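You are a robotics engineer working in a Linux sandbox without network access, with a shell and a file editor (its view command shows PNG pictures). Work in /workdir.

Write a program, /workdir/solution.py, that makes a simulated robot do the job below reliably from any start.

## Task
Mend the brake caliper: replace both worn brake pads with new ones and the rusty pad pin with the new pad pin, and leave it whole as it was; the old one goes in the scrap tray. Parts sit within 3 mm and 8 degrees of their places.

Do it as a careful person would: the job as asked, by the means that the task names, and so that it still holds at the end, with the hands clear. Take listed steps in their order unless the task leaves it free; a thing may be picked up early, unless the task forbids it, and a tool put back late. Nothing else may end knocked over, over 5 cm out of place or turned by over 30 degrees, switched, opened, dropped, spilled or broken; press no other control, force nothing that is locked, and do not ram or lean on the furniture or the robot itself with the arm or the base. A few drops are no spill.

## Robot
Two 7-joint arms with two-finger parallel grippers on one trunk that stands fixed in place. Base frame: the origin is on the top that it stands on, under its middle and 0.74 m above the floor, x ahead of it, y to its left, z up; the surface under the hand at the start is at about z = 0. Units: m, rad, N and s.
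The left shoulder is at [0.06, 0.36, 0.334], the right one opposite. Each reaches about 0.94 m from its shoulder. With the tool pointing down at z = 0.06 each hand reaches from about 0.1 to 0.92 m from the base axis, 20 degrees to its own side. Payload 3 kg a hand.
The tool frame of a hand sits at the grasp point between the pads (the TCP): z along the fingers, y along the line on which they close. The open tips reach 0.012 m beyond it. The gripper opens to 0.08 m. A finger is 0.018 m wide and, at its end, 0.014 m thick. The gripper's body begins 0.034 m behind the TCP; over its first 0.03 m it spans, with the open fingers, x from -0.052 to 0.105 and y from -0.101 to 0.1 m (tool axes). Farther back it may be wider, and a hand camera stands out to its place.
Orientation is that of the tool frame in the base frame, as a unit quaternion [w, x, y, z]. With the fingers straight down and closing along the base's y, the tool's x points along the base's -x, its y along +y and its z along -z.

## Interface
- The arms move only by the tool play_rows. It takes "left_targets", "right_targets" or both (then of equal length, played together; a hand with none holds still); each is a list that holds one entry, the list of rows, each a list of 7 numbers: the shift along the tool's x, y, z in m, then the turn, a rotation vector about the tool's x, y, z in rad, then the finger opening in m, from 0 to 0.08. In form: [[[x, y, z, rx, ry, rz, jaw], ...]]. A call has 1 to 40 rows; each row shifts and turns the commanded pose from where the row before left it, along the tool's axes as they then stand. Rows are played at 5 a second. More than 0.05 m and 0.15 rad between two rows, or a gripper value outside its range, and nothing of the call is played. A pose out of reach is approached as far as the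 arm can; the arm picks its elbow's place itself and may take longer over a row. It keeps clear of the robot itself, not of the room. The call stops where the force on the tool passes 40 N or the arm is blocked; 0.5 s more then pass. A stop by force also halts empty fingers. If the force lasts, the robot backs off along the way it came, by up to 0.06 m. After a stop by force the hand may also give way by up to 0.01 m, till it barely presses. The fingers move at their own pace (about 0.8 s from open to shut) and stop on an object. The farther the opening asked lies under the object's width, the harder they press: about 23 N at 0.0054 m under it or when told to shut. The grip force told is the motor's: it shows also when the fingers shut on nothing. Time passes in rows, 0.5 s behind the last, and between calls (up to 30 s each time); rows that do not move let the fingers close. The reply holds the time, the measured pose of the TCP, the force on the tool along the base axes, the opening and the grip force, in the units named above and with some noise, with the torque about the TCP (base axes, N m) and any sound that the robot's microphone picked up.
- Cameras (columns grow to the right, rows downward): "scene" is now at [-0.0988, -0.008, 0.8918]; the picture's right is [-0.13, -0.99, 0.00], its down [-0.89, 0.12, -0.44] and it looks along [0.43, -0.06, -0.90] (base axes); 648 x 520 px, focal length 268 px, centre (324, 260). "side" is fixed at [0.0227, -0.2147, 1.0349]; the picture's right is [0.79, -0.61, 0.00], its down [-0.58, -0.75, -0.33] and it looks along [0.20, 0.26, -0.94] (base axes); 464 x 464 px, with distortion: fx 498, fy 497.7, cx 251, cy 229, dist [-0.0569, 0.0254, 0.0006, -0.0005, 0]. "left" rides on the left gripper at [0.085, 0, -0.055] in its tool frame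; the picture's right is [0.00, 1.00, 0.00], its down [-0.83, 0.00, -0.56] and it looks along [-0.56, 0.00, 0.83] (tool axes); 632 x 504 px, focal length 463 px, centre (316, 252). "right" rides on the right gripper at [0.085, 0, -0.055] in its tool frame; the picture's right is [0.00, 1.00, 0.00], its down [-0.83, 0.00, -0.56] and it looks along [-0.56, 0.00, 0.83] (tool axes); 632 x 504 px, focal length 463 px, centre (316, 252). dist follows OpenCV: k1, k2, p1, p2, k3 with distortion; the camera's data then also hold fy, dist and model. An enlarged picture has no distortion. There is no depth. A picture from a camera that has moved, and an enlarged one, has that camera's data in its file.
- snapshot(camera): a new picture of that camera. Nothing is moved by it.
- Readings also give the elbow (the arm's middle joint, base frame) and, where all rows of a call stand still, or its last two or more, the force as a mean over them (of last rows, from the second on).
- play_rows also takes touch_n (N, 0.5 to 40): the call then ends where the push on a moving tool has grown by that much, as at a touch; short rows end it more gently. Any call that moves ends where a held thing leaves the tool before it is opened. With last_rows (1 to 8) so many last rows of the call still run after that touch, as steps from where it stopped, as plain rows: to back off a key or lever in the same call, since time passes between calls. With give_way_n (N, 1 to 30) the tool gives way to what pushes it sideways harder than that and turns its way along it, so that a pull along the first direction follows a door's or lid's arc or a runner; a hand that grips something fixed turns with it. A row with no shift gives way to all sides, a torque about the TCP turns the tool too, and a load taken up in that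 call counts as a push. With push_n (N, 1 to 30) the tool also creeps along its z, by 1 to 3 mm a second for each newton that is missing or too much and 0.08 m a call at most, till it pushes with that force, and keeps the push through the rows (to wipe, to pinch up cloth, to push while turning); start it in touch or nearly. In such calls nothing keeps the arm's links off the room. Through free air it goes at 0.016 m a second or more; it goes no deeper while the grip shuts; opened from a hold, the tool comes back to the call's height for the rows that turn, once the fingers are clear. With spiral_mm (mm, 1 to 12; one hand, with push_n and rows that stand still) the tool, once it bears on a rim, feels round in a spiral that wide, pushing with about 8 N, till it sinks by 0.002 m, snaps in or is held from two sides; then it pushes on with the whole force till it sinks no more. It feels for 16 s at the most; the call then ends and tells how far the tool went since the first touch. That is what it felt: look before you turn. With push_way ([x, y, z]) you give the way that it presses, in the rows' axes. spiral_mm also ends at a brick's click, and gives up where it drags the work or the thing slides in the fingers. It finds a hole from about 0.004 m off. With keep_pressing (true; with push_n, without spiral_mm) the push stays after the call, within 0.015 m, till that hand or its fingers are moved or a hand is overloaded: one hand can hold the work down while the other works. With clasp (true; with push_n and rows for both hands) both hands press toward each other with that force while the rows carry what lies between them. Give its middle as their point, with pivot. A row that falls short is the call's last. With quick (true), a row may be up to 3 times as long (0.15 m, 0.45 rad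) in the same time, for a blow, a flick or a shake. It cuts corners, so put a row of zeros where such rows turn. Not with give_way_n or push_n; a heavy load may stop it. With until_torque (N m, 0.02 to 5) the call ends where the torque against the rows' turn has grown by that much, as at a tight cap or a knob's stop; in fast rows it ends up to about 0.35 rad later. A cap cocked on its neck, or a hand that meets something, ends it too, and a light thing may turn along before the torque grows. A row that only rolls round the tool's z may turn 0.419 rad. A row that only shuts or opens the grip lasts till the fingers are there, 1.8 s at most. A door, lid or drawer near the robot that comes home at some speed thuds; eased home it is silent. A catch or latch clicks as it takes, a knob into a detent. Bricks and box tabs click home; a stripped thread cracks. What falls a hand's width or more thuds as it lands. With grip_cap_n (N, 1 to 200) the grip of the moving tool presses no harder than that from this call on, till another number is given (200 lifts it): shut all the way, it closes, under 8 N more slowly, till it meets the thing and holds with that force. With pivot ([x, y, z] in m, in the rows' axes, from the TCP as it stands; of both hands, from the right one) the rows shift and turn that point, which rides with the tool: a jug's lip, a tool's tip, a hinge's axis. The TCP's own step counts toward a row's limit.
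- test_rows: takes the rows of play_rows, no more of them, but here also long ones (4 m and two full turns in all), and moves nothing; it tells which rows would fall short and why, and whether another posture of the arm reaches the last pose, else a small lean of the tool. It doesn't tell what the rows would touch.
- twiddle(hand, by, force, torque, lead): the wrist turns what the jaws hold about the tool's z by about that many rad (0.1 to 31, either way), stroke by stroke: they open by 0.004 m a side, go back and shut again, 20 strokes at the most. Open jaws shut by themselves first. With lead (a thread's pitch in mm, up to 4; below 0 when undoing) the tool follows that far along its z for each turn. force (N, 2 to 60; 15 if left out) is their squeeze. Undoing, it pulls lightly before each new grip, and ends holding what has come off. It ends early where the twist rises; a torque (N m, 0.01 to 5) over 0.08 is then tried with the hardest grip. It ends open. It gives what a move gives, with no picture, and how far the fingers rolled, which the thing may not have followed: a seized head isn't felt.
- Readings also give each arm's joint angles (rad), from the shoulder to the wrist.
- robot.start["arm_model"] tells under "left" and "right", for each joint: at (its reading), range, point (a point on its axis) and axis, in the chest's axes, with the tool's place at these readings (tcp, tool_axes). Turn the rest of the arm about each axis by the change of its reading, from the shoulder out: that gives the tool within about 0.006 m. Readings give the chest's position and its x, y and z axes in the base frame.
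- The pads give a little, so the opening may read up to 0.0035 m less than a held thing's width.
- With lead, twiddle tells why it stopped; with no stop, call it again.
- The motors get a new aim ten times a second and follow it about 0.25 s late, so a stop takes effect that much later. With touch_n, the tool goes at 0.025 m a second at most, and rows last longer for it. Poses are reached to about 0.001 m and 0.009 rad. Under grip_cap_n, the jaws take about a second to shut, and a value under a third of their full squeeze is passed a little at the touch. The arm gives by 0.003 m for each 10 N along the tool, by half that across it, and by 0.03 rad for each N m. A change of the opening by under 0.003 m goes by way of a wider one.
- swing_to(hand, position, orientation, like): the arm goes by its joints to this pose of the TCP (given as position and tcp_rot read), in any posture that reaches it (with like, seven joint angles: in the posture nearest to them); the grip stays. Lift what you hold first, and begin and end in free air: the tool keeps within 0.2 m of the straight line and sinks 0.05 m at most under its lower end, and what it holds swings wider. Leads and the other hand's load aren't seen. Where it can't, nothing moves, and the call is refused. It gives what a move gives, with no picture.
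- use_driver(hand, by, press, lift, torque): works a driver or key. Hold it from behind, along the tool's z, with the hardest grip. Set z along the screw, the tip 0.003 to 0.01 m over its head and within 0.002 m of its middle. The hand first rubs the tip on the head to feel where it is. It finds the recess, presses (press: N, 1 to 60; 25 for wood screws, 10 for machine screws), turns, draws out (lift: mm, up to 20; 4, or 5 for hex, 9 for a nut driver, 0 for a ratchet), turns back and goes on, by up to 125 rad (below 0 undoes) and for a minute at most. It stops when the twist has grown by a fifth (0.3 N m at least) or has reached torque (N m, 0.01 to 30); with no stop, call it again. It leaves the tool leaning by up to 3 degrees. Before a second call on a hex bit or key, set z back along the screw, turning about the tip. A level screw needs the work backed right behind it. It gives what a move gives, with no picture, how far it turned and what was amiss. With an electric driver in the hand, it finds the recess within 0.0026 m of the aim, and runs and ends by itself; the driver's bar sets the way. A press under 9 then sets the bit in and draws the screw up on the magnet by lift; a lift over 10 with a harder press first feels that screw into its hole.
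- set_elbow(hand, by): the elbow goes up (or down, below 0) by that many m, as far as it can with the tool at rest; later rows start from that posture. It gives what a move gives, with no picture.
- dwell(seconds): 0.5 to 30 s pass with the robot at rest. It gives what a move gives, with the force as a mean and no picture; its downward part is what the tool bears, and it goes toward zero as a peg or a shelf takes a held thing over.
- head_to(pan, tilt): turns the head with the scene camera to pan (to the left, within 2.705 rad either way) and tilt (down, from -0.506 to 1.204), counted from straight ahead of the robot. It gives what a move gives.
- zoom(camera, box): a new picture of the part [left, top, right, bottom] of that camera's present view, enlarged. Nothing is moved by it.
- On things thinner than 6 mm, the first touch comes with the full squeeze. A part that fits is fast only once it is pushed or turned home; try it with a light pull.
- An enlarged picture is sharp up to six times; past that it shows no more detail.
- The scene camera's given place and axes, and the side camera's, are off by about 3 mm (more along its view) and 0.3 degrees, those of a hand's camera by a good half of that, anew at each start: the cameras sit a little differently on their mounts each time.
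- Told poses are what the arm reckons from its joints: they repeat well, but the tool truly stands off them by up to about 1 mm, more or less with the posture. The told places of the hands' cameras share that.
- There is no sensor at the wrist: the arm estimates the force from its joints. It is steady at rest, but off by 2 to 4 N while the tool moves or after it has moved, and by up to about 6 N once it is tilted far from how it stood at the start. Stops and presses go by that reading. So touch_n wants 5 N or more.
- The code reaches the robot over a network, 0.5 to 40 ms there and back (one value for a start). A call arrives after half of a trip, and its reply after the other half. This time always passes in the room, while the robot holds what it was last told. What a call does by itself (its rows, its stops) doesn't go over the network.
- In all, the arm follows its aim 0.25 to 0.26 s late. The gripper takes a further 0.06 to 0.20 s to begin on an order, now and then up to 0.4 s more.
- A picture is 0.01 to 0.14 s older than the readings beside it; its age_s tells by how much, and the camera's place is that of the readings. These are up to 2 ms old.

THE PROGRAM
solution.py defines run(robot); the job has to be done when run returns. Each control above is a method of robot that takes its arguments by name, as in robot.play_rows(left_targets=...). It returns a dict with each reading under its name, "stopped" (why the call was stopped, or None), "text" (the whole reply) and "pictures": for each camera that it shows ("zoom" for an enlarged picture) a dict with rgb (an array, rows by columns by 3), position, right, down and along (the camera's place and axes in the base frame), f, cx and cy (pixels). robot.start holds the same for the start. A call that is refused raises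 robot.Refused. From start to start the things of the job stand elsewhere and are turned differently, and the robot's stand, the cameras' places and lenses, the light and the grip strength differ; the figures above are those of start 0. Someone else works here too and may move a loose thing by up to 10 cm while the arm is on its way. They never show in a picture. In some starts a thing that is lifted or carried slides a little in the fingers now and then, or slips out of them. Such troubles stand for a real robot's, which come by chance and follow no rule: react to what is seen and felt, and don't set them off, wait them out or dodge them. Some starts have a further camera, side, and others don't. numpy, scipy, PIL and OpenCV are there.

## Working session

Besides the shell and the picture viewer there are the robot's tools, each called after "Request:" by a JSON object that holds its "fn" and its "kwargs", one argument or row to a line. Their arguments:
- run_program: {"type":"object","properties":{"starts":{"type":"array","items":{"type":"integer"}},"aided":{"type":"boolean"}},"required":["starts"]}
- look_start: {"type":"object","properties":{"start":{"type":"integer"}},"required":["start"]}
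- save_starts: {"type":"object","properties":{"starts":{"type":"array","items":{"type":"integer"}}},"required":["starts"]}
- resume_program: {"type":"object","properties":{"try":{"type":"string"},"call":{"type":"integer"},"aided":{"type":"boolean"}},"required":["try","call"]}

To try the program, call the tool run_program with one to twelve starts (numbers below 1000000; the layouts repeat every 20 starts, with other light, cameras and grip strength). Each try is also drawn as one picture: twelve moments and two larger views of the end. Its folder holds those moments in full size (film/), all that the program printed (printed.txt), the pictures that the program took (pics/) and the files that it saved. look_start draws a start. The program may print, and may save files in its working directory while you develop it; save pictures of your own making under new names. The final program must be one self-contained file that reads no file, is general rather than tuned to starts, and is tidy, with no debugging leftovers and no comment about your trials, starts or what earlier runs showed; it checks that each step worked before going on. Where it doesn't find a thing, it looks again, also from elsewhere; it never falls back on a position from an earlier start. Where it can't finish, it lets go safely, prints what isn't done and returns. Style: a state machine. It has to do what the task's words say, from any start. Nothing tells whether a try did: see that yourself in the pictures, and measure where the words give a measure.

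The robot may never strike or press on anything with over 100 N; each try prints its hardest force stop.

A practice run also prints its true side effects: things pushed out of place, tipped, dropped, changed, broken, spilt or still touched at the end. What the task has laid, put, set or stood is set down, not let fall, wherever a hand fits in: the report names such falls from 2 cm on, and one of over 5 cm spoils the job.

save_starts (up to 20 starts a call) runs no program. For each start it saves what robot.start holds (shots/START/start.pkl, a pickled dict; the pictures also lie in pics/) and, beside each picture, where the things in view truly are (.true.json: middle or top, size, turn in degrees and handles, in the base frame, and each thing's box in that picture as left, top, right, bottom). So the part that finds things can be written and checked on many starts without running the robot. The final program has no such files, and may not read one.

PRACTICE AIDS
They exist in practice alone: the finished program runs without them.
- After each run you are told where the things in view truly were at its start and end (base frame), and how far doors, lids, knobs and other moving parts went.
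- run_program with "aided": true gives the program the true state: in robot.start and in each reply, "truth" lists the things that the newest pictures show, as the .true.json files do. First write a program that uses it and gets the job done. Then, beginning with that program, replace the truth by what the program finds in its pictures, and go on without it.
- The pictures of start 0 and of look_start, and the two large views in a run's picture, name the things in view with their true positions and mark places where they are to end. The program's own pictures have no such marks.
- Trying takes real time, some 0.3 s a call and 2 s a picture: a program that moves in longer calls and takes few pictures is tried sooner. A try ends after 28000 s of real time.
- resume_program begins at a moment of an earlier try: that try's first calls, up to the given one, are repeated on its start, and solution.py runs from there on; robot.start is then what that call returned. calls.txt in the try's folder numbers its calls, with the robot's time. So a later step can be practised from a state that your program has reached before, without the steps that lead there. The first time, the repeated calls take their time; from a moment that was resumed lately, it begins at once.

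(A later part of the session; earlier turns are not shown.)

```bash
cd /workdir && wc -l src/*.py dev/*.py && cat src/10_geometry.py src/20_models.py
```

```text
  221 src/10_geometry.py
  172 src/20_models.py
  173 src/30_vision.py
  197 src/40_arm.py
  187 src/50_bench.py
  189 src/60_plans.py
  411 src/70_job.py
   34 dev/common.py
   89 dev/harness.py
   22 dev/mc.py
   26 dev/pinfit.py
   13 dev/pinfit2.py
   25 dev/show.py
    6 dev/sub.py
   15 dev/t1.py
    8 dev/t2.py
   14 dev/t3.py
   17 dev/t4.py
   16 dev/x_pinshots.py
 1835 total
"""Mend the brake caliper: scrap the rusty pin and both worn pads, then fit the new ones.

Things are found by laying their edge models over pictures of the hand cameras. The same models
tell which grip and which arm have room. The job itself is the state machine Job at the end.
Lengths are in mm and angles in degrees (joint angles in rad); a pose is a 4 x 4 matrix.
"""
import contextlib
import heapq
import itertools
from dataclasses import dataclass
from enum import Enum, auto

import cv2
import numpy as np
from numpy.linalg import inv, norm
from scipy.spatial.transform import Rotation


# ---------------------------------------------------------------------------------------- poses

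def shift(x=0.0, y=0.0, z=0.0):
    pose = np.eye(4)
    pose[:3, 3] = x, y, z
    return pose


def turn(x=0.0, y=0.0, z=0.0):
    """The turn by the rotation vector (x, y, z)."""
    pose = np.eye(4)
    pose[:3, :3] = cv2.Rodrigues(np.radians([x, y, z]))[0]
    return pose


def nudge(six):
    return shift(*six[:3]) @ turn(*six[3:])


def place(pose, points):
    """The points of a frame as they lie when it has this pose (or each of these poses)."""
    return np.asarray(points, float) @ np.swapaxes(pose[..., :3, :3], -1, -2) + pose[..., None, :3, 3]


def rolled_upright(pose):
    """The pose, rolled about its x until its z points up as far as it can."""
    return pose @ turn(x=np.degrees(np.arctan2(-pose[2, 1], pose[2, 2])))


def squared(held):
    """The pose of a pin in the tool frame, rolled until its z points back at the hand as far as it can."""
    return DOWN @ rolled_upright(DOWN @ held)


def heading(pose):
    return np.degrees(np.arctan2(pose[1, 0], pose[0, 0]))


def rotation_between(a, b):
    """The rotation vector, in a's axes, that turns a as b is turned."""
    return Rotation.from_matrix(a[:3, :3].T @ b[:3, :3]).as_rotvec(degrees=True)


def distance(a, b):
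    return norm(a[:3, 3] - b[:3, 3])


def blend(a, b, share):
    return shift(*(b[:3, 3] - a[:3, 3]) * share) @ a @ turn(*rotation_between(a, b) * share)


def tipped(a, b):
    """The rotation vector of the shortest turn from one direction to another."""
    return unit(np.cross(a, b)) * np.degrees(np.arccos(np.clip(unit(a) @ unit(b), -1, 1)))


def slant(tool):
    """How far the fingers of a tool pose point away from straight down."""
    return np.degrees(np.arccos(np.clip(-tool[..., 2, 2], -1, 1)))


def unit(vectors):
    return vectors / np.maximum(norm(vectors, axis=-1, keepdims=True), 1e-12)


def wrapped(angle):
    return (angle + 180) % 360 - 180


UP = np.array([0.0, 0.0, 1.0])
DOWN = turn(x=180)


# --------------------------------------------------------------------------------------- shapes

class Solid:
    """A convex body through rings of corners. A hollow solid shows its edges but is no body;
    a rough one is a body, but its edges are not looked for."""

    def __init__(self, rings, rough=False, hollow=False):
        self.rough, self.hollow = rough, hollow
        self.rings = rings = np.array(rings, float)
        count = rings.shape[1]
        following = np.roll(rings, -1, axis=1)
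        walls = unit(np.cross(following[1:] - rings[:-1], following[:-1] - rings[1:]))
        lids = np.repeat(unit(np.cross(rings, following).sum(1))[:, None], count, axis=1)
        normals = np.concatenate([lids[:1], walls, lids[-1:]])
        anchors = np.concatenate([rings[:1], rings])
        normals *= np.sign(((anchors - rings.mean((0, 1))) * normals).sum(-1, keepdims=True))
        planes = np.concatenate([normals, -(normals * anchors).sum(-1, keepdims=True)], axis=-1)
        self.planes = planes.reshape(-1, 4)[count - 1:1 - count]
        # An edge is its two ends and the normals of the two faces that meet there.
        around = np.stack([rings, following, normals[:-1], normals[1:]], 2)
        along = np.stack([rings[:-1], rings[1:], normals[1:-1], np.roll(normals[1:-1], 1, 1)], 2)
        self.edges = np.concatenate([around, along]).reshape(-1, 4, 3)


def prism(outline, x0, x1, **kind):
    return Solid([[(x, y, z) for y, z in outline] for x in (x0, x1)], **kind)


def block(x0, x1, y0, y1, z0, z1, **kind):
    return prism([(y0, z0), (y1, z0), (y1, z1), (y0, z1)], x0, x1, **kind)


def circle(radius, count):
    angles = np.arange(count) * 2 * np.pi / count
    return radius * np.c_[np.cos(angles), np.sin(angles)]


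def shaft(profile, z=0.0, count=24, **kind):
    """A round body along x; the profile lists (x, radius)."""
    return Solid([[(x, a, z + b) for a, b in circle(r, count)] for x, r in profile], **kind)


def column(foot, top, radius):
    return Solid([[(x + a, y + b, z) for a, b in circle(radius, 12)] for x, y, z in (foot, top)], rough=True)


def shell(half_x, half_y, radius, z0, z1):
    """A hollow box with round upright edges."""
    arcs = circle(radius, 32)[1::2]
    outline = arcs + np.sign(arcs) * ((half_x, half_y) - arcs.max(0))
    return Solid([[(x, y, z) for x, y in outline] for z in (z0, z1)], hollow=True)


def mirrored(half):
    return list(half) + [(-a, b) for a, b in reversed(half)]


def points_along(edges, step):
    """Points about a step apart on the edges, and the number of the edge of each."""
    lengths = norm(edges[:, 1] - edges[:, 0], axis=1)
    ends = np.cumsum(lengths)
    stations = np.arange(step / 2, lengths.sum(), step)
    index = np.searchsorted(ends, stations)
    share = ((ends[index] - stations) / lengths[index])[:, None]
    return edges[index, 0] * share + edges[index, 1] * (1 - share), index


class Model:
    """The shape of a thing: a union of solids."""

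    def __init__(self, *solids):
        self.bodies = [solid for solid in solids if not solid.hollow]
        self.planes = np.concatenate([body.planes for body in self.bodies])
        self.firsts = np.cumsum([0] + [len(body.planes) for body in self.bodies[:-1]])
        self.corners = np.concatenate([body.rings.reshape(-1, 3) for body in self.bodies])
        shown = [solid for solid in solids if not solid.rough] or solids
        self.edges = np.concatenate([solid.edges for solid in shown])
        self.owners = np.concatenate([
            np.full(len(solid.edges), -1 if solid.hollow else self.bodies.index(solid)) for solid in shown])
        self.middle = (self.edges[:, 0].min(0) + self.edges[:, 0].max(0)) / 2
        self.radius = norm(self.edges[:, 0] - self.middle, axis=1).max()

    def covers(self, points, eye, swell):
        """For each point and each body, swollen so much: is it in the way to the eye?"""
        height = points @ self.planes[:, :3].T + self.planes[:, 3] - swell
        climb = unit(eye - points) @ self.planes[:, :3].T
        crossing = -height / np.where(np.abs(climb) < 1e-9, 1e-9, climb)
        enters = np.maximum.reduceat(np.where(climb <= -1e-9, crossing, 0), self.firsts, axis=1)
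        leaves = np.minimum.reduceat(np.where(climb > -1e-9, crossing, np.inf), self.firsts, axis=1)
        return (leaves > enters) & (enters < norm(eye - points, axis=1, keepdims=True))

    def outline(self, eye, step):
        """Points on the edges that show from the eye, and the edges' directions there."""
        sight = eye - self.edges[:, 0]
        facing = (sight[:, None] * self.edges[:, 2:]).sum(-1) > 0
        sharp = (self.edges[:, 2] * self.edges[:, 3]).sum(-1) < 0.85
        showing = (facing[:, 0] != facing[:, 1]) | (sharp & facing[:, 0])
        points, index = points_along(self.edges[showing], step)
        edges, owners = self.edges[showing][index], self.owners[showing][index, None]
        covered = self.covers(points, eye, np.where(owners < 0, -0.05, 0.1))
        free = ~(covered & (owners != np.arange(len(self.bodies)))).any(1)
        return points[free], unit(edges[free, 1] - edges[free, 0])

    def gaps(self, points, limit):
        """About how far each point is from the shape, up to the limit; below zero inside."""
        gaps = np.full(len(points), float(limit))
        near = np.flatnonzero(within(points, self.corners, limit))
        for body in self.bodies:
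            index = near[within(points[near], body.rings.reshape(-1, 3), limit)]
            heights = points[index] @ body.planes[:, :3].T + body.planes[:, 3]
            gaps[index] = np.minimum(gaps[index], heights.max(1))
        return gaps

    def resting(self, pose, level):
        """The pose, raised or lowered until the shape just touches that level."""
        return shift(z=level - place(pose, self.corners)[:, 2].min()) @ pose


def within(points, corners, margin):
    return ((points > corners.min(0) - margin) & (points < corners.max(0) + margin)).all(1)


def skin(x0, x1, y0, y1, z0, z1, step):
    """Points all over the faces of a box."""
    low, high = np.array([x0, y0, z0]), np.array([x1, y1, z1])
    axes = [np.linspace(a, b, int(np.ceil((b - a) / step)) + 1) for a, b in zip(low, high)]
    points = np.array(list(itertools.product(*axes)))
    return points[((points == low) | (points == high)).any(1)]


# ------------------------------------------------------------------------ the things of the job

SIDES = (1, -1)

# A pad: the origin is in its hole, z runs up the tab, and the lining lies toward -x.
PAD_FOOT = 45.5
PAD_HINGE = (0.0, 0.0, 8.0)     # where the fingers hold the tab by its edges
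TAB_WIDTH = 22.0
PAD_WIDTH = 60.0
PAD = Model(
    prism(mirrored([(7, 18), (11, 14), (11, -12)]), -2, 2),
    prism(mirrored([(22, -10.8), (30, -17.8), (30, -42.5), (27, -PAD_FOOT)]), -2, 2),
    block(-6.9, -2, -25.9, 25.9, -42.4, -19.1),
    prism(circle(3.5, 16) - (0, 0.5), -2, 2, hollow=True))

# A pin: the origin is under its head, which lies toward +x.
PIN_LENGTH = 47.3
HEAD_WIDTH = 12.0
PIN = Model(
    shaft([(0, 5.55), (1, 6.03), (15.2, 6.03), (16.15, 5.1)]),
    shaft([(-PIN_LENGTH, 1.05), (3.5 - PIN_LENGTH, 2.55), (0, 2.55)]),
    shaft([(-5.9, 2.8), (-3.4, 2.8)]))

# The caliper: the origin is on the pin's axis over the disc, and the pin's head lies toward +x.
BORE_HEIGHT = 181.4
CALIPER = Model(
    *(solid for s in SIDES for solid in (
        prism(mirrored([(38.1, -11.6), (46, -19), (46, -38), (33.6, -52.3)]), s * 12.3, s * 29.7),
        prism(mirrored([(4, 7), (8, 3), (8, -13)]), s * 13.4, s * 22),
        block(-12.3, 12.3, s * 30.9, s * 43.8, -24, -12.1),
        shaft([(s * 28, 17), (s * 36, 17), (s * 39, 14)], z=-32))),
    shaft([(-2, 77.4), (2, 77.4)], z=-94.7, count=48, rough=True),
    shaft([(2, 14), (12, 10)], z=-94.7, count=8, rough=True),
    column((-21, 28, -12), (-21, 28, -2), 4.2),
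    column((-21, 28, -2), (-21, 28, 7), 3),
    block(-29, -10, -18, 18, -174, -51, rough=True),
    block(-55, 55, -60, 60, -BORE_HEIGHT, 8 - BORE_HEIGHT, rough=True),
    *(column((44 * a, 49 * b, -174), (44 * a, 49 * b, -170), 5) for a in SIDES for b in SIDES))
PAD_SEATS = (shift(x=9.5), turn(z=180) @ shift(x=9.5))
PIN_SEAT = shift(x=22)

# The wooden holder of the new parts, the tray, the leaflet and the wire rack have their origins on the table.
HOLDER = Model(
    block(-49.9, 49.9, -64.9, 64.9, 0, 11.6),
    *(block(x + s * 5, x + s * 9.9, -5, 55, 11, 23.8) for x in (-25, 25) for s in SIDES),
    *(block(x - 2, x + 2, -47, -29, 11, 24) for x in (-22, 8)),
    *(block(x - 2, x + 2, s * 3.3 - 38, s * 9 - 38, 24, 26.9) for x in (-22, 8) for s in SIDES),
    block(20, 24, -47, -29, 11, 20.4))
PAD_SLOTS = (shift(-22.5, 25, 12 + PAD_FOOT), shift(27.5, 25, 12 + PAD_FOOT))
PIN_CRADLE = shift(17.2, -38, 26.5)

TRAY_FLOOR, TRAY_RIM = 4.0, 30.0
TRAY = Model(
    block(-63, 63, -78, 78, 0, TRAY_FLOOR, rough=True),
    *(block(s * 66, s * 67.2, -78, 78, 0, TRAY_RIM - 1, rough=True) for s in SIDES),
    *(block(-63, 63, s * 81, s * 82.2, 0, TRAY_RIM - 1, rough=True) for s in SIDES),
    shell(70, 85, 11, 3, TRAY_RIM),
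    shell(67.5, 82.5, 8.5, TRAY_RIM - 0.1, TRAY_RIM))

LEAFLET = Model(
    prism([(0, 2), (150, 262), (153, 260), (3, 0)], -210, 210),
    prism([(6, 0), (145, 240), (193, 0)], -190, 190, rough=True))

RACK = Model(
    block(-204, 10, -12.5, 12.5, 0, 4),
    block(-6, 6, -6, 6, 4, 350),
    block(-8, 8, 7, 400, 0, 350, rough=True),
    block(-8, 8, -8, 400, 351, 410, rough=True),
    block(-135, 0, 50, 400, 310, 350, rough=True))

# The robot's post, the feet of its arms and the far end of its work space, in the base frame.
TRUNK = Model(
    block(680, 900, -900, 900, 0, 900, rough=True),
    column((0, 0, 0), (0, 0, 95), 50),
    block(-105, 68, -29, 29, 85, 112, rough=True),
    column((0, 0, 110), (-120, 0, 850), 19),
    *(column((50, s * 360, 0), (60, s * 360, 140), 85) for s in SIDES))

# A hand, in its tool frame.
FINGER_TIP = 11.7
FINGER_OUTLINE = mirrored(
    [(4.45 + a, FINGER_TIP - 4.3 + b) for b, a in circle(4.3, 16)[:5]] + [(8.75, FINGER_TIP - 17.5)])
CAMERA_MOUNT = shift(85, 0, -55) @ turn(y=-34.25) @ turn(z=90)
HAND_SKIN = np.concatenate([
    skin(-22, 22, -102, 102, -108, -34, 11),
    skin(-32, 32, -45, 45, -108, -45, 13),
    skin(-52, -29, -17, 17, -86, -42, 12),
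    skin(70, 108, -17, 17, -85, -46, 12),
    skin(30, 70, -6, 6, -100, -72, 14),
    skin(-45, 45, -45, 45, -165, -108, 18),
    skin(-35, 35, -98, 98, -160, -112, 18)])


def fingers(gap):
    """The model of a hand's two fingers at an opening."""
    def layer(s, y0, y1):
        return Solid([[(x, s * (gap / 2 + y), z) for x, z in FINGER_OUTLINE] for y in (y0, y1)])

    def stem(s):
        outline = [(8.3, -6), (15, -6), (25, -23), (25, -35), (17, -35), (17, -22)]
        return prism([(s * (gap / 2 + y), z) for y, z in outline[:5]], -9.5, 9.5, rough=True)

    return Model(*(solid for s in SIDES for solid in (layer(s, 0.25, 9.8), layer(s, 9.95, 14.7), stem(s))))


def finger_skin(gap):
    """Points on the two fingers, the same number at any opening."""
    one = np.concatenate([
        [(x, y, z) for x, z in FINGER_OUTLINE + [(0, FINGER_TIP), (-8.75, 1), (8.75, 1)] for y in (0, 5, 10, 14.7)],
        [(x, y, z) for x in (-9.5, 0, 9.5) for y, z in ((18, -11), (21.5, -17), (25, -23), (25, -30))]])
    return np.concatenate([(one + (0, gap / 2, 0)) * (1, s, 1) for s in SIDES])


@dataclass(eq=False)
class Thing:
    name: str
    model: Model
    pose: np.ndarray = None     # where it was last seen

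    @property
    def middle(self):
        return place(self.pose, [self.model.middle])[0]

    def covers(self, points, eye):
        """Which of the points it hides from the eye."""
        back = inv(self.pose)
        return self.model.covers(place(back, points), place(back, [eye])[0], 0).any(1)


@dataclass(eq=False)
class Part(Thing):
    source: Thing = None        # what it sits in at first,
    berth: np.ndarray = None    # and its pose in that
    seats: tuple = ()           # the poses in the caliper where it may end; none for scrap
    setbacks: int = 0


@dataclass(eq=False)
class Grip:
    pose: np.ndarray            # of the tool, in the part's frame
    width: float
    cost: float
    proper: bool = False        # the part can be fitted from this grip


def pad_grips():
    """By the edges of the tab; for a pad that lies awkwardly also by other edges or by its faces."""
    for flip in (turn(), turn(z=180)):
        for pitch, depth in itertools.product(range(-120, 121, 15), (5.2, 3.7, 2.5)):
            pose = shift(z=3.8 + depth) @ turn(y=pitch) @ shift(x=-2) @ flip @ DOWN @ shift(z=depth - FINGER_TIP)
            hidden = place(inv(pose), [PAD.middle])[0, 0] < -12
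            yield Grip(pose, TAB_WIDTH, (5.2 - depth) / 2 + 2 * hidden, True)
        reach = flip @ DOWN @ shift(z=4 - FINGER_TIP)
        for angle in range(0, 360, 15):
            for x in (0, -3):
                yield Grip(shift(x, 0, -30) @ turn(y=angle) @ reach, PAD_WIDTH, 4 - x / 2)
            for x, y, z, width in ((0, 0, -13.7, 63.5), (0, -21, -28.2, 34.7), (0, 21, -28.2, 34.7),
                                   (-6, -15, -30.7, 23.3), (-6, 15, -30.7, 23.3)):
                yield Grip(shift(x, y, z) @ turn(x=90) @ turn(y=angle) @ reach, width, 5)
            for x, y, z, width in ((0, 0, 12, 4), (-2.5, -20, -30, 9), (-2.5, 20, -30, 9), (-2.5, 0, -36, 9)):
                yield Grip(shift(x, y, z) @ turn(x=angle) @ turn(z=90) @ reach, width, 5)


def pin_grips():
    """Across the head, with the shank before the camera; else the other way round or across the shank."""
    for flip, roll, pitch in itertools.product((180, 0), range(-45, 46, 15), range(-90, 91, 15)):
        for x, width, depth, cost in ((10, HEAD_WIDTH, 4.2, 0), (12, HEAD_WIDTH, 2.5, 2), (-12, 5, 3, 4), (-35, 5, 2, 5)):
            pose = shift(x) @ turn(x=roll) @ turn(y=pitch) @ turn(z=flip) @ DOWN @ shift(z=depth - FINGER_TIP)
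            yield Grip(pose, width, cost + (flip == 0), x > 0 and flip == 180)


GRIPS = {PAD: list(pad_grips()), PIN: list(pin_grips())}
```

```bash
cd /workdir && cat src/40_arm.py src/50_bench.py
```

```text
# --------------------------------------------------------------------------------------- moving

class Trouble(Exception):
    """A step did not go as planned."""


class Slipped(Trouble):
    """The part has left the fingers."""


class OutOfReach(Trouble):
    """A move ended at the limit of the arm."""


class NoRoom(Trouble):
    """No arm has the room or the reach for a step."""


TRAVEL_HEIGHT = 300.0
FAST, STEADY, GENTLE, SLOW, CREEPING = 45.0, 20.0, 5.0, 2.5, 1.0    # mm in a row
ROW_TURN = 8.0
ROWS_IN_A_CALL = 40
FULL_GRIP = 200.0       # N


def backed(tool, way, length=np.inf):
    """The tool pose, taken back along a rising way by that length, but not above the travel height."""
    return shift(*way * np.clip((TRAVEL_HEIGHT - tool[2, 3]) / way[2], 0, length)) @ tool


class Arm:
    """One arm, its hand and its camera."""
    UPPER_ARM, FOREARM, WRIST_OFFSET, HAND_LENGTH = 327.0, 393.0, 88.0, 210.0

    def __init__(self, robot, side):
        self.robot, self.side, self.readings = robot, side, robot.start
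        self.outward = 1 if side == "left" else -1
        self.shoulder = np.array([60.0, 360.0 * self.outward, 334.0])
        self.parking = shift(60, 730 * self.outward, 680) @ turn(z=180 + 90 * self.outward) @ DOWN
        beside = -360 * self.outward
        self.neighbour = Model(     # the other arm, parked
            column((60, beside, 0), (60, beside, 280), 75), block(-80, 200, beside - 75, beside + 75, 260, 760))
        self.mount = CAMERA_MOUNT
        self.aim = self.tool        # rows are counted from the pose that was last asked for
        self.way_out = UP
        self.opening = min(self.gap, 80.0)
        self.load = None            # the part in the fingers, with its pose in the tool frame

    @property
    def tool(self):
        pose = shift(*np.multiply(self.readings[self.side + "_position"], 1000))
        pose[:3, :3] = Rotation.from_quat(np.roll(self.readings[self.side + "_tcp_rot"], -1)).as_matrix()
        return pose

    @property
    def gap(self):
        return 1000 * self.readings[self.side + "_finger_gap"]

    def posture(self, tool):
        """For a tool pose: about where elbow and wrist are, and the last joint's angle from its middle."""
        along = tool[:3, 2]
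        elbow = self.shoulder
        for _ in range(3):
            toward = elbow - tool[:3, 3]
            aside = unit(toward - (toward @ along) * along)
            wrist = tool[:3, 3] - self.HAND_LENGTH * along + self.WRIST_OFFSET * aside
            span, line = norm(wrist - self.shoulder), unit(wrist - self.shoulder)
            ahead = (span ** 2 + self.UPPER_ARM ** 2 - self.FOREARM ** 2) / (2 * span)
            rise = np.sqrt(max(self.UPPER_ARM ** 2 - ahead ** 2, 0))
            elbow = self.shoulder + ahead * line + rise * unit(UP - line[2] * line)
        roll = np.degrees(np.arctan2(aside @ tool[:3, 1], aside @ tool[:3, 0])) + 45 * self.outward
        return elbow, wrist, wrapped(roll)

    def bones(self, tool):
        """For a tool pose: points in the middle of the wrist and the forearm."""
        elbow, wrist, _ = self.posture(tool)
        across = 70 * unit(np.cross(tool[:3, 2], wrist - tool[:3, 3]))
        return [wrist + share * (elbow - wrist) + aside * across
                for share, aside in ((0, 0), (0, -1), (0, 1), (0.2, -0.7), (0.2, 0.7), (0.4, 0), (0.6, 0))]

    def route(self, start, goal, height):
        """Poses that lead up to at least that height, round the shoulder and on to the goal."""
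        first, last = (np.log(complex(*(pose[:2, 3] - self.shoulder[:2]))) for pose in (start, goal))
        spin = np.degrees((last - first).imag) + self.posture(goal)[2] - self.posture(start)[2]
        poses = []
        for share, level in zip(np.linspace(0, 1, 7), np.linspace(start[2, 3], goal[2, 3], 7)):
            spot = np.exp(first + (last - first) * share)
            poses.append(turn(z=spin * share) @ blend(start, turn(z=-spin) @ goal, share))
            ceiling = np.interp(abs(spot), (580, 760), (560, TRAVEL_HEIGHT))
            poses[-1][:3, 3] = *self.shoulder[:2] + (spot.real, spot.imag), max(level, min(height, ceiling))
        return poses + [goal]

    def rows(self, poses, pace, most_turn=ROW_TURN):
        stations = [self.aim]
        for goal in poses:
            start = stations[-1]
            count = int(np.ceil(max(distance(start, goal) / pace, norm(rotation_between(start, goal)) / most_turn)))
            stations += [blend(start, goal, (step + 1) / count) for step in range(count)]
        return [[*((inv(a) @ b)[:3, 3] / 1000).tolist(), *np.radians(rotation_between(a, b)).tolist(),
                 self.opening / 1000] for a, b in zip(stations, stations[1:] or stations)]

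    def reaches(self, poses):
        for coarseness in (1, 1.5, 2, 3, 8):
            rows = self.rows(poses, 50 * coarseness, 20 * coarseness)
            if len(rows) <= ROWS_IN_A_CALL:
                break
        try:
            reply = self.robot.test_rows(**{self.side + "_targets": [rows]})
        except self.robot.Refused:
            return False
        return "fall short" not in reply["text"]

    def move(self, *poses, pace=STEADY, **options):
        """Goes through the poses. Tells whether a touch that was asked for ended the move."""
        rows, goal = self.rows(poses, pace), (self.aim, *poses)[-1]
        for first in range(0, len(rows), ROWS_IN_A_CALL):
            self.readings = self.robot.play_rows(
                **{self.side + "_targets": [rows[first:first + ROWS_IN_A_CALL]]}, **options)
            stopped, self.aim = self.readings["stopped"] or "", self.tool
            if self.load and (self.gap < 1 or "left the tool" in stopped):
                raise Slipped("it slipped out of the fingers")
            if "as much as was asked" in stopped:
                return True
            if stopped:
                raise Trouble(f"the {self.side} arm was stopped: {stopped}")
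            if "out of reach" in self.readings["text"]:
                raise OutOfReach(f"the {self.side} arm came to its limit")
        self.aim = goal
        return False

    def feel(self, *poses, pace=SLOW, force=12.0):
        """Goes slowly, and only until something is touched. Tells whether that happened."""
        return self.move(*poses, pace=pace, touch_n=force)

    def withdraw(self):
        """Rises to the travel height; where the arm comes to a limit, by small steps aside."""
        for _ in range(6):
            try:
                if self.aim[2, 3] < TRAVEL_HEIGHT - 5:
                    self.move(backed(self.aim, self.way_out))
                self.way_out = UP
                return
            except OutOfReach:
                span = self.posture(self.aim)[1] - self.shoulder
                self.feel(shift(*unit(span * (1, 1, 0)) * np.copysign(15, 450 - norm(span))) @ self.aim)
        raise Trouble(f"the {self.side} hand cannot rise")

    def park(self):
        self.withdraw()
        if distance(self.aim, self.parking) > 20:
            self.move(*self.route(self.aim, self.parking, 450), pace=FAST)

    def open(self, opening):
        self.opening, self.load = opening, None
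        self.move(grip_cap_n=FULL_GRIP)

    def squeeze(self, force=FULL_GRIP):
        self.opening = 0.0
        self.move(grip_cap_n=force)

    def settle(self):
        """Comes to rest in free air, and counts further rows from where the tool then is."""
        self.move()
        self.aim = self.tool

    def picture(self, middle=None, radius=None, past_load=True):
        """A picture of the whole view, or an enlarged one of a ball in it."""
        pose = self.tool @ self.mount
        foreground = [Thing("the fingers", fingers(self.gap), self.tool)]
        if self.load and past_load:
            foreground.append(Thing(self.load.name, self.load.model, self.tool @ self.load.pose))
        lens = self.robot.start["pictures"][self.side]
        size = np.array(lens["rgb"].shape[1::-1])
        if middle is not None:
            seen = place(inv(pose), [middle])[0]
            scale = lens["f"] / max(seen[2], 1.0)
            half = size * max(radius * scale / size.min(), 0.1)
            if half[0] < size[0] / 2:
                centre = np.clip(seen[:2] * scale + (lens["cx"], lens["cy"]), half, size - half)
                box = np.round([*centre - half, *centre + half]).tolist()
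                return Picture(self.robot.zoom(camera=self.side, box=box)["pictures"]["zoom"], pose, foreground)
        return Picture(self.robot.snapshot(camera=self.side)["pictures"][self.side], pose, foreground)

    def calibrate(self):
        """Finds from the sight of the fingers where the camera sits on the hand."""
        for opening in (60.0, 75.0, 40.0):
            self.open(opening)
            self.settle()
            picture = self.picture()
            picture.foreground = ()
            sighting = fit(fingers(self.gap), self.tool, [picture], (7, 5, 7, 0.1, 0.1, 0.1))
            if sighting.match > 0.35:
                self.mount = inv(sighting.pose) @ self.tool @ self.mount
                return
        raise Trouble(f"the {self.side} camera does not show its fingers")


# ------------------------------------------------------------------------------------ the bench

LEAST_MATCH = {CALIPER: 0.3, HOLDER: 0.38, TRAY: 0.42, LEAFLET: 0.5, RACK: 0.42, PAD: 0.33, PIN: 0.35}
SURE_MATCH = {PAD: 0.45, PIN: 0.5}      # for a part that might be anywhere
STANDING_DOUBT = (5, 5, 2, 0.15, 0.15, 3)
SEATED_DOUBT = (3, 3, 2, 3, 5, 3)
LOOSE_DOUBT = (8, 8, 8, 10, 10, 10)
GUESS_DOUBT = (3, 3, 3, 12, 12, 12)
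HELD_DOUBTS = {PAD: ((2, 1, 2, 1, 5, 2), (5, 1.5, 5, 3, 14, 4), (10, 3, 10, 6, 28, 8)),
               PIN: ((2, 1, 2, 0.1, 0.3, 1), (5, 1, 4, 0.1, 10, 3), (10, 2, 8, 0.1, 25, 5))}
FLOORS = {CALIPER: 8.0, HOLDER: 11.6, TRAY: TRAY_FLOOR}


def attitudes(model, flat):
    """The ways in which a fallen part may be turned: lying flat, or else leaning on something."""
    if model is PIN:
        leans = [turn(y=angle) for angle in ((-4.5,) if flat else (-55, -30, 30, 55))]
    else:
        tilts = [(0, 0)] if flat else [*circle(30, 6), *circle(60, 8), *circle(85, 4)]
        leans = [turn(*tilt) @ turn(y=90 * side) for tilt in tilts for side in SIDES]
    return [turn(z=yaw) @ lean for lean in leans for yaw in range(0, 360, 6 if flat else 12)]


class Bench:
    """The things of the job, and where they were last seen."""

    def __init__(self):
        self.caliper = caliper = Thing("the caliper", CALIPER)
        self.holder = holder = Thing("the holder of the new parts", HOLDER)
        self.tray = Thing("the scrap tray", TRAY)
        self.obstacles = [Thing("the leaflet", LEAFLET), Thing("the wire rack", RACK)]
        self.fixtures = [caliper, holder, self.tray]
        self.parts = [      # in the order of the work
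            Part("the rusty pin", PIN, None, caliper, PIN_SEAT),
            Part("the first worn pad", PAD, None, caliper, PAD_SEATS[0]),
            Part("the second worn pad", PAD, None, caliper, PAD_SEATS[1]),
            Part("the first new pad", PAD, None, holder, PAD_SLOTS[1], PAD_SEATS),
            Part("the second new pad", PAD, None, holder, PAD_SLOTS[0], PAD_SEATS),
            Part("the new pin", PIN, None, holder, PIN_CRADLE, (PIN_SEAT,))]
        self.things = [Thing("the robot", TRUNK, np.eye(4)), *self.obstacles, *self.fixtures, *self.parts]

    def others(self, *apart):
        return [thing for thing in self.things if thing.pose is not None and thing not in apart]

    def bearer(self, part):
        """The fixture in or over which the part is."""
        for fixture in self.fixtures:
            if part.pose is not None and fixture.pose is not None:
                middle = place(inv(fixture.pose), [part.middle])
                if within(middle[:, :2], fixture.model.corners[:, :2], 0)[0]:
                    return fixture
        return None

    def riders(self, thing):
        return [part for part in self.parts if self.bearer(part) is thing]

    def depth_in_bore(self, pin_pose):
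        """How far the tip of a pin is inside the caliper's bore; zero for a pin elsewhere."""
        head, tip = place(inv(self.caliper.pose @ PIN_SEAT) @ pin_pose, [(0, 0, 0), (-PIN_LENGTH, 0, 0)])
        return max(2 - tip[0], 0) if norm(tip[1:]) < 5 and head[0] > max(-4, tip[0] + 40) else 0.0

    def sits_in(self, part, seat):
        offset = inv(self.caliper.pose @ seat) @ part.pose
        play = (1.2, 2.5, 2.5) if part.model is PIN else (3.5, 2.5, 2.8)
        return offset[0, 0] > 0.98 and (np.abs(offset[:3, 3]) < play).all()

    def free_seats(self, pad):
        return [seat for seat in pad.seats
                if not any(other.model is PAD and self.sits_in(other, seat) for other in self.others(pad))]

    def is_done(self, part):
        if part.pose is None:
            return False
        if part.seats:
            return any(self.sits_in(part, seat) for seat in part.seats)
        return self.bearer(part) is self.tray and part.middle[2] < TRAY_RIM - 2

    def note(self, thing, pose):
        """Takes a new pose for the thing; what rides on it goes along."""
        if thing in self.fixtures:
            pose = shift(*pose[:3, 3]) @ turn(z=heading(pose))
        if thing.pose is not None:
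            if thing in (self.caliper, self.tray) and norm(rotation_between(thing.pose, pose)) > 90:
                pose = pose @ turn(z=180)
            for part in self.riders(thing):
                part.pose = pose @ inv(thing.pose) @ part.pose
        thing.pose = rolled_upright(pose) if thing.model is PIN else pose

    def sighting(self, thing, pose, pictures, doubt):
        return fit(thing.model, pose, pictures, doubt, self.others(thing))

    def either_face(self, part, pose, pictures, doubt):
        """The sighting of a part near a pose; a pad is also tried with its lining on the other side."""
        poses = [pose] if part.model is PIN else [pose, pose @ turn(z=180)]
        return max((self.sighting(part, each, pictures, doubt) for each in poses), key=lambda each: each.merit)

    def confirm(self, thing, pictures, doubt):
        """Looks for the thing near its noted pose, and notes it anew if it is there."""
        sighting = self.sighting(thing, thing.pose, pictures, doubt)
        if sighting.weight < LEAST_MATCH[thing.model] or sighting.in_view < 0.3:
            return False
        self.note(thing, sighting.pose)
        return True

    def hunt_fixture(self, thing, arm, spot, radius):
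        """Looks for a standing thing within a radius of a spot, and notes it if it is there."""
        model = thing.model
        standing = model.resting(np.eye(4), 0)
        middle = np.array([*spot[:2], place(standing, [model.middle])[0, 2]])
        cell = model.radius / 45
        picture = arm.picture(middle, radius + model.radius)
        guesses = EdgeMap(picture, middle, radius + model.radius, cell).likely_poses(
            model, [standing @ turn(z=angle) for angle in range(0, 360, 5)], 8)
        hiders = self.others(thing, *self.riders(thing))
        best = max((fit(model, guess, [picture], (3 * cell, 3 * cell, 1, 0.3, 0.3, 4), hiders) for guess in guesses),
                   key=lambda sighting: sighting.weight, default=None)
        if best is None:
            return False
        if picture.focal < 2 * norm(picture.pose[:3, 3] - middle):
            picture = arm.picture(place(best.pose, [model.middle])[0], 1.2 * model.radius)
            best = fit(model, best.pose, [picture], STANDING_DOUBT, hiders)
        if best.weight < LEAST_MATCH[model] or best.in_view < 0.5:
            return False
        self.note(thing, best.pose)
        return True

    def nests(self, part):
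        """The poses in which the caliper or the holder would hold the part."""
        if part.model is PIN:
            return [self.holder.pose @ PIN_CRADLE, *(self.caliper.pose @ PIN_SEAT @ shift(x) for x in range(0, 45, 4))]
        return [fixture.pose @ berth @ about for about in (np.eye(4), shift(-5) @ turn(z=180))
                for fixture, berths in ((self.caliper, PAD_SEATS), (self.holder, PAD_SLOTS)) for berth in berths]

    def is_taken(self, part, pose, eye):
        """Whether, seen from the eye, the part would be right where another of its kind is known to be."""
        sight = unit(place(pose, [part.model.middle])[0] - eye)
        return any(other.model is part.model and norm(np.cross(other.middle - eye, sight)) < 5
                   for other in self.others(part))

    def hunt_part(self, part, arm, spot, flat):
        """The best sighting of a part around a spot, and the enlarged picture that it was made in."""
        model, cell = part.model, 0.9
        picture = arm.picture(spot, 190)
        guesses = self.nests(part)
        for middle, radius in ((spot + 8 * UP, 180), (self.caliper.pose[:3, 3], 80)):
            poses = [model.resting(attitude, middle[2]) for attitude in attitudes(model, flat)]
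            guesses += EdgeMap(picture, middle + 6 * UP, radius, cell).likely_poses(model, poses, radius // 8)
        sightings = [self.sighting(part, guess, [picture], GUESS_DOUBT) for guess in guesses]
        closer = []
        for sighting in sorted(sightings, key=lambda each: -each.merit):
            if len(closer) < 5 and not self.is_taken(part, sighting.pose, picture.pose[:3, 3]):
                middle = place(sighting.pose, [model.middle])[0]
                zoom = next((zoom for _, zoom, centre in closer if norm(centre - middle) < 10), None)
                zoom = zoom or arm.picture(middle, model.radius + 10)
                closer.append((self.either_face(part, sighting.pose, [zoom], GUESS_DOUBT), zoom, middle))
        return max(closer, key=lambda entry: entry[0].merit)[:2]

    def hidden_share(self, points, eye):
        return np.mean(np.any([thing.covers(points, eye) for thing in self.others()], axis=0))

    def grounded(self, part):
        """The pose of a part that lies about on the table or a floor, set right down on that."""
        bearer = self.bearer(part)
        resting = part.model.resting(part.pose, FLOORS[bearer.model] if bearer else 0)
        return resting if distance(resting, part.pose) < 2.5 else part.pose

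    def room(self, points, limit):
        """The least gap between the points and any thing, up to the limit."""
        return min(thing.model.gaps(place(inv(thing.pose), points), limit).min() for thing in self.others())

    def bare_spots(self, overview):
        """Spots on the table where the overview shows nothing but the mat, and where no thing has come since."""
        shares = cv2.blur(overview.rgb.astype(np.float32) + 1, (5, 5))
        shares /= shares.sum(-1, keepdims=True)
        grid = np.array([(x, y, 0.0) for x in range(180, 451, 30) for y in range(-330, 331, 30)])

        def tints(points):
            columns, rows = overview.pixels(points).round().astype(int).T
            return shares[rows, columns]

        mat = np.median(tints(grid[overview.shows(grid)]), axis=0)
        patch = np.array([(x, y, 0.0) for radius in (12, 28, 44) for x, y in circle(radius, 16)])
        return [spot for spot in grid
                if overview.shows(spot + patch).all() and norm(tints(spot + patch) - mat, axis=1).max() < 0.04
                and self.room(spot + patch + (0, 0, 4), 20) >= 20]
```

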